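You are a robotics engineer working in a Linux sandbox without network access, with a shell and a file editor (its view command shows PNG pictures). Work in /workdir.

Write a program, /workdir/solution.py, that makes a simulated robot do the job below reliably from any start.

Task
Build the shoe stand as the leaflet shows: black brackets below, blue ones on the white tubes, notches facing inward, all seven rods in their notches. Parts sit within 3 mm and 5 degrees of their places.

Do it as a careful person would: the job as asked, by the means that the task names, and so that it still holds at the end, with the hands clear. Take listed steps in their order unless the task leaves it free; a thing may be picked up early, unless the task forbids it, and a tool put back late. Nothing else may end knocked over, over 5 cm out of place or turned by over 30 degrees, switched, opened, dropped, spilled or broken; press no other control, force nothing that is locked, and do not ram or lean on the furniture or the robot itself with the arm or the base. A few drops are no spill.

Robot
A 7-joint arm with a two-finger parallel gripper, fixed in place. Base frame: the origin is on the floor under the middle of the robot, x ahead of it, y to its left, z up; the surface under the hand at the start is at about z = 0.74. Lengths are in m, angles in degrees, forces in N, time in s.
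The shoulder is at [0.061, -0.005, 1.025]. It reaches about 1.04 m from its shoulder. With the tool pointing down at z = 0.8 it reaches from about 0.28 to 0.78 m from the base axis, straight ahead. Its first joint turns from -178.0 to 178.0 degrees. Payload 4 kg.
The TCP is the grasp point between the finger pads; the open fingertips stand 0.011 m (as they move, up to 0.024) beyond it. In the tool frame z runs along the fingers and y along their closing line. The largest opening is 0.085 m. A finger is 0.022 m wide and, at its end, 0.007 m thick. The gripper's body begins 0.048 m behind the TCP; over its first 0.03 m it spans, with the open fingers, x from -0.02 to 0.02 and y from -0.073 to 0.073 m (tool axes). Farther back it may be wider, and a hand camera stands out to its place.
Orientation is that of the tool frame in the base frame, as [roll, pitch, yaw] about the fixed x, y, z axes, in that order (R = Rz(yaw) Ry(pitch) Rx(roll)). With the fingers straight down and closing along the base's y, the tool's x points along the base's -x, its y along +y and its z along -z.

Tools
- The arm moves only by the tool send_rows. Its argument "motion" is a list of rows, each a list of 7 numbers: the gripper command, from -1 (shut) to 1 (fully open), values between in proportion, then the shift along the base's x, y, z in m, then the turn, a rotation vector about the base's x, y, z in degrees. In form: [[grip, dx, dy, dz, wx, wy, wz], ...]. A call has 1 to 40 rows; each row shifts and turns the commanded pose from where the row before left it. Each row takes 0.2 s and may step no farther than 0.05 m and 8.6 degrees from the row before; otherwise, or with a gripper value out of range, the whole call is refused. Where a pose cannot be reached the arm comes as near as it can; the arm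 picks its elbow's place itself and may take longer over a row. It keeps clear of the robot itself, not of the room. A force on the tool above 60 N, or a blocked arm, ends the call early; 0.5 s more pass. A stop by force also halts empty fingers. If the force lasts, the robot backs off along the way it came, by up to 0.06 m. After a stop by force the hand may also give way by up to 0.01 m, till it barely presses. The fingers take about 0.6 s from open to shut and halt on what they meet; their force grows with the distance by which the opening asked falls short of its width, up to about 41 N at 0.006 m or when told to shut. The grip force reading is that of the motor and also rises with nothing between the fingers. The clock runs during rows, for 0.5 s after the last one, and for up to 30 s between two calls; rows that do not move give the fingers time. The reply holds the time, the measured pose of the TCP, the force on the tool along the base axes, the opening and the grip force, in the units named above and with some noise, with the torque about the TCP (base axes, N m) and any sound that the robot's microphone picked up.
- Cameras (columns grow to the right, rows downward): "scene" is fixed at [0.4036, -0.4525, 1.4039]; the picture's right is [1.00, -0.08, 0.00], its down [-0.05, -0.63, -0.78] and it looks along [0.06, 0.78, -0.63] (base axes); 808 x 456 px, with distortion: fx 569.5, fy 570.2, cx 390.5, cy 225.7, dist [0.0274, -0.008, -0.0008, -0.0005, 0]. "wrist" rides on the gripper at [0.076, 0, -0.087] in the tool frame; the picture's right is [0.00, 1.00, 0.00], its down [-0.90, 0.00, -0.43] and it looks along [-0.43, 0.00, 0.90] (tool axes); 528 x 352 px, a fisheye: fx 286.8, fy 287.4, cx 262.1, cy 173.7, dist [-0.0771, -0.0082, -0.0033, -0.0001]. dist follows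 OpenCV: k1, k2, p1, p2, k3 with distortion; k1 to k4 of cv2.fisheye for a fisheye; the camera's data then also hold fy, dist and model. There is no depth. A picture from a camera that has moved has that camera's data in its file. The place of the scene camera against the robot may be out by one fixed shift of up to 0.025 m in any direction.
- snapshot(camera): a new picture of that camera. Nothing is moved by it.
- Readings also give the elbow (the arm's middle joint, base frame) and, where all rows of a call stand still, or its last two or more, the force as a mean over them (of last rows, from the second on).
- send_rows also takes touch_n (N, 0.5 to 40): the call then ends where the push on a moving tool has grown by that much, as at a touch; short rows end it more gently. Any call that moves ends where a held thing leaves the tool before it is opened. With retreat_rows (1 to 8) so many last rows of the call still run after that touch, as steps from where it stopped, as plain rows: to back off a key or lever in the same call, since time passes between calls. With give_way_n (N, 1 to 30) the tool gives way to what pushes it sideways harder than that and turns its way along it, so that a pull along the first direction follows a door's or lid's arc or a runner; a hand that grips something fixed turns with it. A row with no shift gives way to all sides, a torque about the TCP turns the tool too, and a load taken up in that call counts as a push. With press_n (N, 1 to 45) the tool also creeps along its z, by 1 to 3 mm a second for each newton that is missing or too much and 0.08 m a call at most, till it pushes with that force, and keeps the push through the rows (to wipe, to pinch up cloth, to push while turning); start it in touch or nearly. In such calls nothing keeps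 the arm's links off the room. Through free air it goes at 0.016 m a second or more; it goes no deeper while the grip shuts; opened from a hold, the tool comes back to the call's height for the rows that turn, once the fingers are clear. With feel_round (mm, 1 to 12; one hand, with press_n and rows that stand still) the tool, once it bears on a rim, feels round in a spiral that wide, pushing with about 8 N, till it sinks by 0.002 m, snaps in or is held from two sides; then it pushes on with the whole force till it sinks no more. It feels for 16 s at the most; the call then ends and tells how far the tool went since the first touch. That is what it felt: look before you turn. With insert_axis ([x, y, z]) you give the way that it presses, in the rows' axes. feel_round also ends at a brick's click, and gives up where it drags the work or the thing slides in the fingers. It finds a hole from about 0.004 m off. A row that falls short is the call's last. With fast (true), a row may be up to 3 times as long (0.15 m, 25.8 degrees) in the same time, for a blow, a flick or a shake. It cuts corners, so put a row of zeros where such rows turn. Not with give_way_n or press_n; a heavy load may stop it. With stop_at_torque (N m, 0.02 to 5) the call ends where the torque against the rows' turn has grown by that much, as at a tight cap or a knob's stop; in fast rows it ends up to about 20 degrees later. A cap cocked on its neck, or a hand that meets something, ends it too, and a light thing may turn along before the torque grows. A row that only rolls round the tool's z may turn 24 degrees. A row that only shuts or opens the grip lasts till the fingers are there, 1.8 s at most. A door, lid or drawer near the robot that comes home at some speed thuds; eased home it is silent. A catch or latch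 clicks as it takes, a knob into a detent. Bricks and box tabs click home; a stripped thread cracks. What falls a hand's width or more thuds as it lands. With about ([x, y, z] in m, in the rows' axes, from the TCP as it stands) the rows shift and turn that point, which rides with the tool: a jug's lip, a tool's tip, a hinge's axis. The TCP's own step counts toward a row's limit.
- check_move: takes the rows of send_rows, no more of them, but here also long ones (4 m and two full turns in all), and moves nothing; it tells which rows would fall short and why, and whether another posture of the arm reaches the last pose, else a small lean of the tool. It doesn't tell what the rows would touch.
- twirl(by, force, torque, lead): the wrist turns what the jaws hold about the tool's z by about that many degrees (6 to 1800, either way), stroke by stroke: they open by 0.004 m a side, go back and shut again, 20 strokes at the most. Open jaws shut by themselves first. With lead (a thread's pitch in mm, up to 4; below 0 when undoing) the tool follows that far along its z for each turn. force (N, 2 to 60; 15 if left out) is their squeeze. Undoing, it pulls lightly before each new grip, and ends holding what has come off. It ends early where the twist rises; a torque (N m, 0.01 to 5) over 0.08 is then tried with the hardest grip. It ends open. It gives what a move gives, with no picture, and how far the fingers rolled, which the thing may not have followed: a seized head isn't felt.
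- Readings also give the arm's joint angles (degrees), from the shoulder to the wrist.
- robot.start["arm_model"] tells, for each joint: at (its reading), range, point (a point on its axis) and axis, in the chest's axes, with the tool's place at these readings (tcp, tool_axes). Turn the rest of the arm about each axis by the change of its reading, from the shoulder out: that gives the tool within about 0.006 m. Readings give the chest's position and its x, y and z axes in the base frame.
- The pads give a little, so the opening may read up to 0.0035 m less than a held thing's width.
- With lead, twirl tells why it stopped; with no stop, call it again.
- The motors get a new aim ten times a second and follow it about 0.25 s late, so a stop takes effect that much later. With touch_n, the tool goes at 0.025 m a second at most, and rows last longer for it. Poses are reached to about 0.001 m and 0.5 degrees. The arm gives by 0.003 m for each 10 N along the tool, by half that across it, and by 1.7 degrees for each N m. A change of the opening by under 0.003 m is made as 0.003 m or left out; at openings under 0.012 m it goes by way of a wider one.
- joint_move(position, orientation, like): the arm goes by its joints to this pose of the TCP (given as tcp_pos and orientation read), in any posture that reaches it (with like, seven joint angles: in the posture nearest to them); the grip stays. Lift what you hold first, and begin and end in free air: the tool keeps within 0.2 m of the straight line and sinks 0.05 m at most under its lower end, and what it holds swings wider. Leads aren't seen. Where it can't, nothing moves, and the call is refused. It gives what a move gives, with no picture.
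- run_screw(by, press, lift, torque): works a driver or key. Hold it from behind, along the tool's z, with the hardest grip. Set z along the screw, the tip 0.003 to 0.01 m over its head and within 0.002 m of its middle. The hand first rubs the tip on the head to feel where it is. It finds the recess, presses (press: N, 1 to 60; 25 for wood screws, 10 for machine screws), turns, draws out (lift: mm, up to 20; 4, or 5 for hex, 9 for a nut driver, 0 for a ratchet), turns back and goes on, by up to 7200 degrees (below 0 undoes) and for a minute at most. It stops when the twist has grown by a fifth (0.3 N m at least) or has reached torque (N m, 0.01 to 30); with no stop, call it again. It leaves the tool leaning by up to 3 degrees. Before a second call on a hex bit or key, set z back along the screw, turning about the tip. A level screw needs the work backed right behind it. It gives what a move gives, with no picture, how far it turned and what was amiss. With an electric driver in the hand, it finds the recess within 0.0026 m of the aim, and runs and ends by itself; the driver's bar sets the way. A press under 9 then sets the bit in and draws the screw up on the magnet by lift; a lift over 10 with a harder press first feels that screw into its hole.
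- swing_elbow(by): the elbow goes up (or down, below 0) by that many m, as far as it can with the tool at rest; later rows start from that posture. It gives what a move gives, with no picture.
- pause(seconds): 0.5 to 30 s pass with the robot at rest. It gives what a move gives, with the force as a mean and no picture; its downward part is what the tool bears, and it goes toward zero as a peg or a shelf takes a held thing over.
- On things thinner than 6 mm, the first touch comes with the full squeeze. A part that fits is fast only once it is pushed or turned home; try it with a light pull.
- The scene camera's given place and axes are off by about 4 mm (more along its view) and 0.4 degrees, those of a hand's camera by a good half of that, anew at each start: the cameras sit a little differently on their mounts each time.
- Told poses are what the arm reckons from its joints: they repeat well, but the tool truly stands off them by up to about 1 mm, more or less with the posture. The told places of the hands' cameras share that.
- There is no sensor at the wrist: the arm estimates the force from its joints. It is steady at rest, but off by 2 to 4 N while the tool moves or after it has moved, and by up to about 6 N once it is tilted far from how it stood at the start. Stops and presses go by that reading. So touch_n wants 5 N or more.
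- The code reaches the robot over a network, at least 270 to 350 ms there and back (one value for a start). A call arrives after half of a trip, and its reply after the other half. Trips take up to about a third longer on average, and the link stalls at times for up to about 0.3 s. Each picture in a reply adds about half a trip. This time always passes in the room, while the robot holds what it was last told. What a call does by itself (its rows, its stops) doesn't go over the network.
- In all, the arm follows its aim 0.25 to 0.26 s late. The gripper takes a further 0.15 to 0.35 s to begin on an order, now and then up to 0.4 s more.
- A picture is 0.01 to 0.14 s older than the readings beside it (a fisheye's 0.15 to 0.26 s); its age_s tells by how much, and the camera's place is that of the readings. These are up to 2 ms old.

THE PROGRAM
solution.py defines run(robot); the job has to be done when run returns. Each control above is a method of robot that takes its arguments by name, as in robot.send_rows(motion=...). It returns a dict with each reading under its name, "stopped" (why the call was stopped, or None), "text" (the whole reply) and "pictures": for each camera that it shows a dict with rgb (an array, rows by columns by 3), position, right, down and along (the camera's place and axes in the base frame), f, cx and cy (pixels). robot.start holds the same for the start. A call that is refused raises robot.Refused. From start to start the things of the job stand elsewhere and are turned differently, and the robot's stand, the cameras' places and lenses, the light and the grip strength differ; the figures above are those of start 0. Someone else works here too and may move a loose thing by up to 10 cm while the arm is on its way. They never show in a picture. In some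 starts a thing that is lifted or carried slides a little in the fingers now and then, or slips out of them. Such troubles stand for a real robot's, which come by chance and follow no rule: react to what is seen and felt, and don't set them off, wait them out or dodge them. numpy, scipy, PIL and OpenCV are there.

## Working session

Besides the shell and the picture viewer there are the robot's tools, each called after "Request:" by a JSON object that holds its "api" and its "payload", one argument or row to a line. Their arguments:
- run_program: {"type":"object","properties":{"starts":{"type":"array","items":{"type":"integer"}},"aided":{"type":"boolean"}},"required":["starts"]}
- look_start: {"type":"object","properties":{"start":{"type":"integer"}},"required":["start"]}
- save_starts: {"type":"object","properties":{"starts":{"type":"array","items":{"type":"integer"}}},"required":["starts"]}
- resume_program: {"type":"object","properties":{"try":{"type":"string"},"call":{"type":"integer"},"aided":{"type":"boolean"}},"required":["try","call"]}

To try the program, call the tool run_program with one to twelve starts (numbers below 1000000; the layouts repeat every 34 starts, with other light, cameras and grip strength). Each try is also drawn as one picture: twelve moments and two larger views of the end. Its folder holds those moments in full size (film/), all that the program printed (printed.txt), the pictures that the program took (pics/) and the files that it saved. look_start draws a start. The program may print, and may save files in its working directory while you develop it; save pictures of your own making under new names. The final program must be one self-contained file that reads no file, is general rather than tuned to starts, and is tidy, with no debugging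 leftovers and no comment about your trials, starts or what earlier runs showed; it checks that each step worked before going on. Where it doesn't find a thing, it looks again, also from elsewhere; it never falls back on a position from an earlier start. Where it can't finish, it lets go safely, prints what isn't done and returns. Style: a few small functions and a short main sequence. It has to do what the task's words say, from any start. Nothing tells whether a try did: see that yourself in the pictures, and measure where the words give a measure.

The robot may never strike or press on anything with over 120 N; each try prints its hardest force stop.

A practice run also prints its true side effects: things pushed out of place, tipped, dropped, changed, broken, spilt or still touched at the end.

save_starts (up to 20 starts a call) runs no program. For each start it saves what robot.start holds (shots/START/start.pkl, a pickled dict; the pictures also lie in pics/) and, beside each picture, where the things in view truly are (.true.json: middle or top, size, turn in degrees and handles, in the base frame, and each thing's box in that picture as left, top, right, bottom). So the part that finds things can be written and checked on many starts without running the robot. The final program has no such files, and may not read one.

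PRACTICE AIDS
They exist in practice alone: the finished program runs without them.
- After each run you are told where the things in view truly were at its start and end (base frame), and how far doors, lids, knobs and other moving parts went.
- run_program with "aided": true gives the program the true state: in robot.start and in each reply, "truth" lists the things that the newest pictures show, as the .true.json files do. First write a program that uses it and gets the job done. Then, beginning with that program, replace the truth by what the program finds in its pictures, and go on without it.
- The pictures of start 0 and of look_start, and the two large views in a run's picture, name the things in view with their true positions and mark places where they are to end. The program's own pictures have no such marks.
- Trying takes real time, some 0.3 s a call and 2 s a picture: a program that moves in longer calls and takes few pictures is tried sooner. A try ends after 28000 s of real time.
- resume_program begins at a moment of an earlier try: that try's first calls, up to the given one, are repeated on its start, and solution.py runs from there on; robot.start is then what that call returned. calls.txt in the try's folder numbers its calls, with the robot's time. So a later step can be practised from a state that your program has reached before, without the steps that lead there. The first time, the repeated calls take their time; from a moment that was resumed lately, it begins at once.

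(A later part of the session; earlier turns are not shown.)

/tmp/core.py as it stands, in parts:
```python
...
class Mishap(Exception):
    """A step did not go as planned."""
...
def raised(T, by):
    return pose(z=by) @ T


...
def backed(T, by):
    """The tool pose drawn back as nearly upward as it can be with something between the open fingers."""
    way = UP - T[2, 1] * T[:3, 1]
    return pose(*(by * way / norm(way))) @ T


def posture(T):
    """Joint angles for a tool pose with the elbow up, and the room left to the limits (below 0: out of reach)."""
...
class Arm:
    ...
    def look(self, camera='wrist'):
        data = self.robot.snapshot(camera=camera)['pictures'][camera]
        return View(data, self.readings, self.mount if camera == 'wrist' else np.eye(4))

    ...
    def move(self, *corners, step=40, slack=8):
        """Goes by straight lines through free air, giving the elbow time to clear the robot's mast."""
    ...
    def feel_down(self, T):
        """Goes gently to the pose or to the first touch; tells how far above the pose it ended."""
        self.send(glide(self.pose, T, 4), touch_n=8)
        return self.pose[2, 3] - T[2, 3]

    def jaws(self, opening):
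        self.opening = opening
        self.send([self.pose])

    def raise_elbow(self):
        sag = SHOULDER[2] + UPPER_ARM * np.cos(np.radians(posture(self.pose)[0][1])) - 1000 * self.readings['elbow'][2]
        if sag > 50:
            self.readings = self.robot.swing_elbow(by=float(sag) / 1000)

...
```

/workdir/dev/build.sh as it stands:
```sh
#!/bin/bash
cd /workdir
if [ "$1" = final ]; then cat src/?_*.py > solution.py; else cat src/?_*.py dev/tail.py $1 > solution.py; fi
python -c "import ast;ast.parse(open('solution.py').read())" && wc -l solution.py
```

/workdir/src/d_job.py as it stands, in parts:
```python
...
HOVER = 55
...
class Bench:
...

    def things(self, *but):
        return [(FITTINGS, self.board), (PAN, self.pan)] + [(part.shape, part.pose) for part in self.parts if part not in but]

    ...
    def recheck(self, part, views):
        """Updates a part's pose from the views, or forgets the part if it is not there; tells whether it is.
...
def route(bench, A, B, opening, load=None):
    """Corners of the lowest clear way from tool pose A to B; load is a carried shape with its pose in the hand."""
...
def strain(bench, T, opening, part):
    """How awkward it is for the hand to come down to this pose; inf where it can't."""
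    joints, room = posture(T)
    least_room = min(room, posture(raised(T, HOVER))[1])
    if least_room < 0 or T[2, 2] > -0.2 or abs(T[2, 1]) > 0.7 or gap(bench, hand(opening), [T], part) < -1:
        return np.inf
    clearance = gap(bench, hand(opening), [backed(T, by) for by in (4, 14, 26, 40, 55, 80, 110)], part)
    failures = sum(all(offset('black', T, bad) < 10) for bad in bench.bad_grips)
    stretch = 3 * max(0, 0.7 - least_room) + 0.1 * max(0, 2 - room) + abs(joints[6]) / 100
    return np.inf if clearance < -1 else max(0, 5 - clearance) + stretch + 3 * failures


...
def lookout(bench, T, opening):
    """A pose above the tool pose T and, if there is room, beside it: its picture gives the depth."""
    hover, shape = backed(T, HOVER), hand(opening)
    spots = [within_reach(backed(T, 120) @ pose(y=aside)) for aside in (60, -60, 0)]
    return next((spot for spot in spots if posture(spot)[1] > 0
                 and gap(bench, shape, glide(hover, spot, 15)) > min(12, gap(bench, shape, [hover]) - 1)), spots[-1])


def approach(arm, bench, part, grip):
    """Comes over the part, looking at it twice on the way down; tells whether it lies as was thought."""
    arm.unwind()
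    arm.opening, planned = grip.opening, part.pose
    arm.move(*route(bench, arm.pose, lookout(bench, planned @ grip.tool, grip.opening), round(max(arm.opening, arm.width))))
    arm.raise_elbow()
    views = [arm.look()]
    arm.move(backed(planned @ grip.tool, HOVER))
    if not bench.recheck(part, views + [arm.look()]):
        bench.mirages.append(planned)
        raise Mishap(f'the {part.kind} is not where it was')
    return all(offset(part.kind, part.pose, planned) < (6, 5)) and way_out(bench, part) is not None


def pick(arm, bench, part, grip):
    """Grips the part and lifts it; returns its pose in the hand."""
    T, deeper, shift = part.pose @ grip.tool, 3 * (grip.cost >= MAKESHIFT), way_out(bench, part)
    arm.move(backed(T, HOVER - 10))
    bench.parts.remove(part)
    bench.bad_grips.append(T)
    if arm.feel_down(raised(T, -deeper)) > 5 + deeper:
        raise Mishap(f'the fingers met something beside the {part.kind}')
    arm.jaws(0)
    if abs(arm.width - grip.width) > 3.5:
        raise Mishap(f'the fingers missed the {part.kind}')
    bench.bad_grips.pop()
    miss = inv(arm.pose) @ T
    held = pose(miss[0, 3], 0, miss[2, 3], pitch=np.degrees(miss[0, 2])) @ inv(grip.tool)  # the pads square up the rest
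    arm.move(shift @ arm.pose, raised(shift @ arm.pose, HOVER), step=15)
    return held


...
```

```bash
cd /workdir; cat src/b_vision.py
```

```text
# ---------------------------------------------------------------- pictures

def tool_pose(reply):
    roll, pitch, yaw = reply['orientation']
    return pose(*np.multiply(reply['tcp_pos'], 1000), yaw, pitch, roll)


class View:
    """One picture with its camera, the hand that shows in it, and its edges at three blurs."""

    def __init__(self, data, readings, mount=np.eye(4)):
        self.data = data
        self.pose = np.eye(4)
        self.pose[:3] = np.c_[data['right'], data['down'], data['along'], np.multiply(data['position'], 1000)]
        self.pose = self.pose @ mount
        self.hand = hand(round(readings['width'] * 1000)), tool_pose(readings)
        self.image = cv2.GaussianBlur(np.log(data['rgb'].astype(np.float32) + 12), (0, 0), 0.7)
        gx, gy = (cv2.Scharr(self.image, -1, *order, scale=1 / 32) for order in ((1, 0), (0, 1)))
        strongest = cv2.dilate((gx * gx + gy * gy).mean(2), np.ones((5, 5))) + 0.025 ** 2
        edges = np.dstack([(gx * gx - gy * gy).mean(2) / strongest, 2 * (gx * gy).mean(2) / strongest,
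                           gx.mean(2) / np.sqrt(strongest), gy.mean(2) / np.sqrt(strongest)])
        self.edges = [cv2.GaussianBlur(edges, (0, 0), s) * s for s in (3, 1.5)] + [edges]

    def project(self, x, y, z):
        """Columns and rows of points given in the camera's frame."""
        k, r = [float(k) for k in self.data['dist']], np.sqrt(x * x + y * y) + 1e-6
        if self.data['model'] == 'fisheye':
            t = np.minimum(np.arctan2(r, z), 1.4)
        else:
            t, k = np.minimum(r / np.maximum(z, 1), 1.2), k[:2]
        scale = t * (1 + t * t * functools.reduce(lambda rest, term: rest * t * t + term, k[::-1])) / r
        return self.data['f'] * scale * x + self.data['cx'], self.data['fy'] * scale * y + self.data['cy']

    def pixels(self, points):
        return np.stack(self.project(*np.moveaxis(apply(inv(self.pose), points), -1, 0).astype(np.float32, 'C')), -1)

    def shows(self, points, things=()):
        """Which points lie in the picture with neither the hand nor one of the things before them."""
        pixels, size = self.pixels(points), np.array(self.image.shape[1::-1])
        shown = np.all((pixels > 3) & (pixels < size - 4), 1)
        if self.data['model'] == 'fisheye':
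            shown &= norm(pixels - size / 2, axis=1) < size[0] / 2 - 8
        for shape, T in [self.hand, *things]:
            shown[shown] = ~shape.hides(apply(inv(T), points[shown]), (inv(T) @ self.pose)[:3, 3])
        return shown


class Outline:
    """The edge points that a view would show of a shape near pose T; fewer of them for the coarser blurs."""

    def __init__(self, view, blur, shape, T, things=()):
        rows = shape.outline((inv(T) @ view.pose)[:3, 3])
        rows = rows[view.shows(apply(T, rows[:, 0]), things)]
        stride = len(rows) // (150, 300, 3000)[blur] + 1
        points, along, brighter = np.moveaxis(rows[::stride], 1, 0)
        along, brighter = (view.pixels(apply(T, points + d)) - view.pixels(apply(T, points)) for d in (along, brighter))
        turn = np.arctan2(along[:, 1], along[:, 0])
        normal = np.c_[-np.sin(turn), np.cos(turn)]
        side = np.sign((normal * brighter).sum(1, keepdims=True))
        self.wanted = stride * np.float32(np.c_[-np.c_[np.cos(2 * turn), np.sin(2 * turn)] * (side == 0), normal * side])
        self.points = np.float32(np.c_[points, np.ones(len(points))].T)
        self.view, self.edges, self.count = view, view.edges[blur], len(rows)

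    def match(self, poses, mounts=np.eye(4)):
        """For each pose, the sum of how well the points fall on edges of their direction."""
        if not self.count:
            return np.zeros(len(poses))
        local = np.float32(np.swapaxes((inv(self.view.pose @ mounts) @ poses)[:, :3], 0, 1)) @ self.points
        found = cv2.remap(self.edges, *self.view.project(*local), cv2.INTER_LINEAR)
        return np.einsum('ijk,jk->i', found, self.wanted)


def climb(score, start, spread, rounds, first=600):
    """Cross-entropy search for the maximum of a score that takes rows of parameters."""
    random, mean, root = np.random.default_rng(0), start, np.diag(spread)
    for size in [first] + [150] * rounds:
        tries = mean + random.standard_normal((size, len(root))) @ root
        tries[0] = mean
        best = tries[np.argsort(-score(tries))[:16]]
        weights = np.log(17 / np.arange(1, 17))[:, None]
        weights /= weights.sum()
        middle = (weights * best).sum(0)
        root = np.linalg.qr(np.vstack([np.sqrt(0.7 * weights) * (best - middle), 0.55 * root, 0.3 * (middle - mean)]))[1]
        mean = middle
    return mean


Fit = collections.namedtuple('Fit', 'pose quality support')


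def fit(shape, T, views, spread, things=(), axes=None):
    """The pose near T that best fits the edges, and how well (0 to 1).

    spread gives the likely shifts and turns along the axes, which are the shape's own unless given."""
    axes = T if axes is None else axes
    spread, d, rest = np.array(spread, float) + 1e-3, np.zeros(6), inv(axes) @ T
    for blur in range(3):
        outlines = [Outline(view, blur, shape, axes @ nudge(d) @ rest, things) for view in views]

        def score(rows):
            poses = axes @ nudge(rows) @ rest
            return sum(outline.match(poses) for outline in outlines) - ((rows / spread) ** 2).sum(1)
        reach = np.minimum(spread, 8 if blur else np.inf) * 0.5 ** blur
        d = climb(score, d, reach, 10, int(600 * np.prod(np.maximum(1, reach / 10))))
    T = axes @ nudge(d) @ rest
    total, count = sum(outline.match(T[None])[0] for outline in outlines), sum(outline.count for outline in outlines)
    return Fit(T, total / max(count, 30), total - 0.12 * count)


def best_of(fits):
    return max(fits, key=lambda found: found.support)


def unless_beaten(fits):
    """The first fit, unless a later one is clearly better."""
    return functools.reduce(lambda best, other: other if other.support > best.support + abs(best.support) / 12 + 5 else best, fits)


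def track(shape, T, views, spreads, things=(), axes=None):
    return unless_beaten(fit(shape, T, views, spread, things, axes) for spread in spreads)


def slide_rod(T, views, things):
    """A rod's pose moved along its line to where its sides show best; any edge across it could pass for an end."""
    def support(by):
        moved = T @ pose(z=by)
        outlines = [Outline(view, 2, ROD_SIDES, moved, things) for view in views]
        return sum(outline.match(moved[None])[0] - 0.2 * outline.count for outline in outlines) - bool(by) - abs(by) / 20
    return T @ pose(z=max(range(-60, 61, 2), key=support))


def calibrate(shape, T, views):
    """The shape's pose together with the error in the wrist camera's mount, from views at several headings."""
    spread, d = np.array([3, 3, 0.5, 0.02, 0.02, 0.5, 2, 2, 4, 0.4, 0.4, 0.4]), np.zeros(12)
    for blur, share in ((0, 1), (1, 0.6), (2, 0.3), (2, 0.1)):
        outlines = [Outline(view, blur, shape, T @ nudge(d[:6])) for view in views]

        def score(rows):
            poses, mounts = T @ nudge(rows[:, :6]), nudge(rows[:, 6:])
            return sum(outline.match(poses, mounts) for outline in outlines) - ((rows / spread) ** 2).sum(1)
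        d = climb(score, d, spread * share, 25)
    return T @ nudge(d[:6]), nudge(d[6:])


def sample(image, pixels):
    """An image's values at any array of pixels; zero outside."""
    flat = pixels.reshape(-1, 2).astype(np.float32)
    rows = np.resize(flat, (len(flat) // 1000 + 1, 1000, 2))
    values = cv2.remap(image, rows, None, cv2.INTER_LINEAR).reshape(-1, *image.shape[2:])
    return values[:len(flat)].reshape(pixels.shape[:-1] + image.shape[2:])


def spot_board(view):
    """The board's rough pose and how sure it is, from the green mat around the grey pan."""
    cell, origin = 8, np.array([-400, -900, TABLE_Z + 8])
    grid = origin + cell * np.dstack([*np.meshgrid(np.arange(220), np.arange(240)), np.zeros((240, 220))])
    shown = view.shows(grid.reshape(-1, 3)).reshape(grid.shape[:2])
    green = sample(view.image, view.pixels(grid)) @ np.float32([-1, 2, -1])
    green = np.clip(green - np.median(green[shown]), -0.1, 0.3) * shown
    patch = cell * np.dstack([*np.meshgrid(np.arange(-62, 63), np.arange(-62, 63)), np.zeros((125, 125))])
    best = 0, None
    for yaw in range(-180, 180, 3):
        x, y, _ = np.moveaxis(apply(pose(yaw=-yaw), patch), -1, 0)
        used = (abs(x) < 460) & (abs(y) < 195)
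        mat = (abs(x) < 445) & (abs(y) < 165) & ((abs(x) > 170) | (abs(y - 35) > 115))
        mat = mat * np.where((x < -200) | (x > 215) & (y < 50), 0.6, 1)
        template = ((mat - mat[used].mean()) * used).astype(np.float32)
        scores = cv2.filter2D(green.astype(np.float32), -1, template / (template ** 2).sum(), borderType=cv2.BORDER_CONSTANT)
        scores[grid[..., :2] @ pose(yaw=yaw)[:2, 1] < 0] = 0
        at = np.unravel_index(scores.argmax(), scores.shape)
        if scores[at] > best[0]:
            best = scores[at], pose(*grid[at][:2], TABLE_Z, yaw)
    return best[::-1]


def region(view, T, x0, x1, y0, y1, z):
    """The mask of a level rectangle in the frame T."""
    corners = np.array([[x0, y0, z], [x1, y0, z], [x1, y1, z], [x0, y1, z]])
    border = np.vstack([np.linspace(a, b, 20) for a, b in zip(corners, np.roll(corners, -1, 0))])
    return cv2.fillPoly(np.zeros(view.image.shape[:2], np.uint8), [view.pixels(apply(T, border)).round().astype(np.int32)], 1)


def unexplained(view, board, things):
    """The mask of the table and the pan's floor where no known thing shows."""
    free = region(view, board, -510, 560, -195, 330, 0)
    free *= cv2.circle(free * 0, (free.shape[1] // 2, free.shape[0] // 2), free.shape[1] // 2 - 8, 1, -1)
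    for shape, T in [view.hand, (LEAFLET, board), *things]:
        for piece in [apply(T, piece) for solid in shape.solids if solid[5] > 3 for piece in slices(solid)]:
            if ((piece - view.pose[:3, 3]) @ view.pose[:3, 2]).min() > 10:
                cv2.fillConvexPoly(free, cv2.convexHull(view.pixels(piece).round().astype(np.int32)), 0)
    return cv2.erode(free, np.ones((3, 3)))


def cue(view, kind, board, pan, things):
    """Per pixel: how much it looks like an unknown part of this kind, and whether one could show there."""
    free, floor = unexplained(view, board, things), region(view, pan, -170, 170, -80, 150, 10)
    mat = view.image[region(view, board, -440, 440, -160, 160, 6) * free > floor]
    if len(mat) < 500:
        return np.zeros(free.shape + (2,), np.float32)
    greenness = mat[:, 1] - mat[:, ::2].max(1)
    red, green, blue = np.moveaxis(view.image - np.median(mat[greenness >= np.median(greenness)], 0), -1, 0)
    is_blue = np.clip((blue - red - 0.2) / 0.2, 0, 1)
    if kind == 'blue':
        value = is_blue
    elif kind == 'black':
        value = np.clip(-green / 0.3, 0, 1) * np.clip((red - green) / 0.15, 0, 1) * (1 - is_blue)
    else:
        ridge = cv2.morphologyEx(view.image.min(2), cv2.MORPH_TOPHAT, cv2.getStructuringElement(cv2.MORPH_ELLIPSE, (15, 15)))
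        lit_floor = np.percentile(np.append(red[floor * free > 0], 1), 85)
        value = np.clip(ridge / 0.3, 0, 1) * np.clip(np.where(floor, (red - lit_floor - 0.04) / 0.12, red / 0.4), 0, 1)
    return cv2.GaussianBlur(np.dstack([value * free, free]).astype(np.float32), (0, 0), 4 if kind in NOTCHES else 1.5)


def slices(solid):
    """Corner points of short pieces of a solid, which stay nearly convex in a fisheye picture."""
    t = np.arange(8) * np.pi / 4
    ring = np.c_[np.cos(t), np.sin(t)] if solid[6] else np.array([[1, 1], [1, -1], [-1, 1], [-1, -1]])
    unit = np.array([[*xy, z] for xy in ring for z in (-1, 1)], float)
    axis = 2 if solid[6] else solid[3:6].argmax()
    n, along = int(solid[3 + axis] / 25) + 1, np.eye(3)[axis]
    return [solid[:3] + solid[3:6] * (unit * (1 - along) + along * (unit + 2 * i + 1 - n) / n) for i in range(n)]


class Search:
    """Where in space the views show something that looks like an unknown part of one kind."""

    def __init__(self, kind, views, board, pan, things):
        self.cues = [(view, cue(view, kind, board, pan, things)) for view in views]
        self.shape, self.board, self.girth = SHAPES[kind], board, 20 if kind in NOTCHES else 9

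    def evidence(self, points, tried=()):
        """The views' mean vote for each point off the tried lines, without the best: one view cannot tell the depth."""
        votes = np.array([sample(image, view.pixels(points)) for view, image in self.cues])
        value, weight = np.moveaxis(votes.sum(0) - 0.9 * votes.max(0), -1, 0)
        new = [norm(np.cross(points - middle, along), axis=-1) > self.girth for middle, along in tried]
        return (value + 0.05) / (weight + 0.7) * np.all([points[..., 2] > TABLE_Z, *new], 0)

    def score(self, rows, tried=()):
        """For rows of middle and direction: the evidence along the part's length, less that beyond its ends."""
        half, along = self.shape.half, (rows[:, 3:] / norm(rows[:, 3:], axis=1, keepdims=True))[:, None]
        steps = np.r_[np.linspace(-half + 4, half - 4, 24), -half - 14, -half - 7, half + 7, half + 14][:, None]
        share = self.evidence(rows[:, None, :3] + steps * along, tried)
        return (share[:, :24].mean(1) - 0.15 * share[:, 24:].mean(1)) * (1 - 0.4 * along[:, 0, 2] ** 2)

    def backs(self, middle, along):
        return self.score(np.r_[middle, along][None])[0] > 0.13

    def lines(self):
        """Middles and directions of likely parts, best first."""
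        random, half, tried = np.random.default_rng(0), self.shape.half, []
        cloud = apply(self.board, np.mgrid[-510:560:6, -195:300:6, 6:240:6].reshape(3, -1).T + random.uniform(-3, 3, 3))
        cloud = cloud[np.argsort(-np.concatenate([self.evidence(chunk) for chunk in np.array_split(cloud, 20)]))[:4000]]
        for _ in range(6):
            cloud = cloud[np.argsort(-self.evidence(cloud, tried))]
            a, b = cloud[random.integers(len(cloud) ** random.uniform(0.6, 1, (2, 60000)))]
            length = norm(a - b, axis=1, keepdims=True)
            slack = (2 * half - length) * random.uniform(-0.5, 0.5, length.shape)
            along = (b - a) / (length + 1e-9)
            rows = np.c_[(a + b) / 2 + slack * along, along][abs(length[:, 0] - 1.15 * half) < 0.85 * half][:4000]
            if not len(rows):
                return
            best = climb(lambda rows: self.score(rows, tried), rows[self.score(rows, tried).argmax()], [6] * 3 + [0.04] * 3, 15)
            tried.append((best[:3], best[3:] / norm(best[3:])))
            if not self.backs(*tried[-1]):
                return
            yield tried[-1]
```

```bash
cd /workdir; python - <<'E'
p='src/d_job.py'; s=open(p).read()
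s=s.replace("""    least_room = min(room, posture(raised(T, HOVER))[1])
""","""    least_room = min(room, posture(raised(T, HOVER))[1], posture(backed(T, HOVER))[1])
""")
old=s[s.index("    arm.opening, planned = grip.opening, part.pose\n"):s.index("    if not bench.recheck(part, views + [arm.look()]):")]
new="""    arm.opening, planned, T = grip.opening, part.pose, part.pose @ grip.tool
    with bench.trying(T):
        arm.move(*route(bench, arm.pose, lookout(bench, T, grip.opening), round(max(arm.opening, arm.width))))
        arm.raise_elbow()
        views = [arm.look()]
        arm.move(backed(T, HOVER))
"""
s=s.replace(old,new)
old=s[s.index("    bench.bad_grips.append(T)\n    if arm.feel_down"):s.index("    miss = inv(arm.pose) @ T\n")]
new="""    with bench.trying(T):
        if arm.feel_down(raised(T, -deeper)) > 5 + deeper:
            raise Mishap(f'the fingers met something beside the {part.kind}')
        arm.jaws(0)
        if abs(arm.width - grip.width) > 3.5:
            raise Mishap(f'the fingers missed the {part.kind}')
"""
s=s.replace(old,new)
s=s.replace("""    def things(self, *but):
""","""    @contextlib.contextmanager
    def trying(self, T):
        \"\"\"Remembers the tool pose as a bad grip unless the steps inside go well.\"\"\"
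        self.bad_grips.append(T)
        yield
        self.bad_grips.pop()

    def things(self, *but):
""")
open(p,'w').write(s)
E
dev/build.sh; cat dev/t.py | head -30; cd dev; time python t7.py 3 24 12 1 25 26
```

```text
1249 solution.py
"""dev helpers: load the sources as one module, truth conversion, overlays"""
import glob, pickle, json, sys, time
import numpy as np, cv2
src = ''.join(open(f).read() for f in sorted(glob.glob('/workdir/src/?_*.py')))
open('/tmp/core.py', 'w').write(src)
sys.path.insert(0, '/tmp')
import core
from core import *
np.set_printoptions(precision=1, suppress=True, linewidth=170)
KIND = {'lower bracket': 'black', 'upper bracket': 'blue', 'shelf rod': 'rod', 'upright tube': 'tube'}
def true_pose(x):
    c = np.array(x['centre']) * 1000
    if x['name'] == 'shelf rod': return pose(*c, x['yaw'], 90)
    return pose(*c, x['yaw'])
def true_parts(truth): return [(KIND[x['name']], true_pose(x)) for x in truth if x['name'] in KIND]
def true_board(truth):
    tubes = np.array([x['centre'] for x in truth if x['name'] == 'upright tube']) * 1000
    rods = np.array([x['centre'] for x in truth if x['name'] == 'shelf rod']) * 1000
    yaw = [x['yaw'] for x in truth if x['name'] == 'upright tube'][0]
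    B = pose(yaw=yaw)[:3, :3]
    o = ((tubes.mean(0) - B @ [312, 125, 0]) * 4 + (rods.mean(0) - B @ [-316, 0, 0]) * 7) / 11
    return pose(o[0], o[1], 740, yaw)
def shot(n):
    s = pickle.load(open(f'/workdir/shots/{n}/start.pkl', 'rb'))
    return s, json.load(open(f'/workdir/shots/{n}/pics/000_scene.true.json'))['things']
def load(name): return pickle.load(open(f'/workdir/runs/{name}/log.pkl', 'rb'))
def six(T): return np.r_[T[:3, 3], Rotation.from_matrix(T[:3, :3]).as_rotvec(degrees=True)]
def draw(view, items, k=2, label='', things=(), hand_too=False, crop=None, gamma=0.7):
    im = (255 * (view.data['rgb'][:, :, ::-1] / 255.) ** gamma).astype(np.uint8)
    im = cv2.resize(im, None, fx=k, fy=k, interpolation=cv2.INTER_CUBIC)
3 2s bla c0.0 90/20>90/20 z105 | bla c0.0 90/20>90/20 z105 | rod c0.0 90/20>0/20 z138 | rod c0.0 90/20>0/20 z138 | rod c0.0 90/20>0/20 z138 | tub c0.0 75/20>105/20 z230 | tub c0.0 75/20>105/20 z230 | tub c0.0 45/20>75/20 z230 | tub c0.0 45/20>75/20 z230 | blu c0.0 90/20>90/20 z259 | blu c2.0 -88/10>90/10 z284 | rod c0.0 90/20>0/20 z292 | rod c0.0 90/20>0/20 z292 | rod c0.0 90/20>0/20 z292 | rod c0.0 90/20>0/20 z292
24 2s bla c0.7 90/10>90/10 z105 | bla c0.0 90/20>90/20 z105 | rod c2.0 90/0>0/0 z111 | rod c0.0 90/20>0/20 z138 | rod c0.0 90/20>0/20 z138 | tub c0.0 60/20>90/20 z230 | tub c0.0 60/20>90/20 z230 | tub c0.0 60/20>60/20 z230 | tub c0.0 60/20>60/20 z230 | blu c0.0 90/20>90/20 z259 | blu c0.0 90/20>90/20 z259 | rod c0.0 90/20>0/20 z292 | rod c0.0 90/20>0/20 z292 | rod c0.0 90/20>0/20 z292 | rod c0.0 90/20>0/20 z292
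12 2s bla c0.7 96/10>90/10 z105 | bla c0.7 90/10>90/10 z105 | rod c0.0 90/20>180/20 z138 | rod c0.0 90/20>180/20 z113 | rod c0.0 90/20>180/20 z113 | tub c0.0 75/20>105/20 z230 | tub c0.0 75/20>135/20 z230 | tub c0.0 75/20>75/20 z230 | tub c0.0 75/20>75/20 z230 | blu c0.0 90/20>90/20 z259 | blu c1.3 -90/0>90/0 z259 | rod c0.0 90/20>180/20 z292 | rod c0.0 90/20>180/20 z267 | rod c0.0 90/20>180/20 z267 | rod c0.0 90/20>180/20 z267
1 2s bla c0.7 90/10>90/10 z105 | bla c0.7 90/10>90/10 z105 | rod c0.0 90/20>180/20 z138 | rod c0.0 90/20>180/20 z113 | rod c0.0 90/20>180/20 z113 | tub c0.0 60/20>120/20 z230 | tub c0.0 60/20>120/20 z230 | tub c0.0 60/20>60/20 z230 | tub c0.0 60/20>90/20 z230 | blu c0.0 90/20>90/20 z259 | blu c0.0 82/20>90/20 z259 | rod c0.0 90/20>180/20 z292 | rod c0.0 90/20>180/20 z267 | rod c0.0 90/20>180/20 z267 | rod c0.0 90/20>180/20 z267
25 2s bla c0.7 90/10>90/10 z105 | bla c0.7 90/10>90/10 z105 | rod c0.0 90/20>180/20 z138 | rod c0.0 90/20>180/20 z113 | rod c0.0 90/20>180/20 z113 | tub c0.0 60/20>120/20 z230 | tub c0.0 60/20>120/20 z230 | tub c0.0 60/20>90/20 z230 | tub c0.0 60/20>90/20 z230 | blu c0.0 90/20>90/20 z259 | blu c0.0 -61/20>90/20 z259 | rod c0.0 90/20>180/20 z292 | rod c0.0 90/20>180/20 z267 | rod c0.0 90/20>180/20 z267 | rod c0.0 90/20>180/20 z267
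26 2s bla c0.7 90/10>90/10 z105 | bla c0.7 91/10>90/10 z105 | rod c0.0 90/20>180/20 z138 | rod c0.0 90/20>180/20 z113 | rod c0.0 90/20>180/20 z113 | tub c0.0 60/20>120/20 z230 | tub c0.0 60/20>120/20 z230 | tub c0.0 60/20>90/20 z230 | tub c0.0 60/20>90/20 z230 | blu c0.0 90/20>90/20 z259 | blu c0.0 84/20>90/20 z259 | rod c0.0 90/20>180/20 z292 | rod c0.0 90/20>180/20 z267 | rod c0.0 90/20>180/20 z267 | rod c0.0 90/20>180/20 z267
real	0m14.361s
user	0m14.503s
sys	0m0.024s
```

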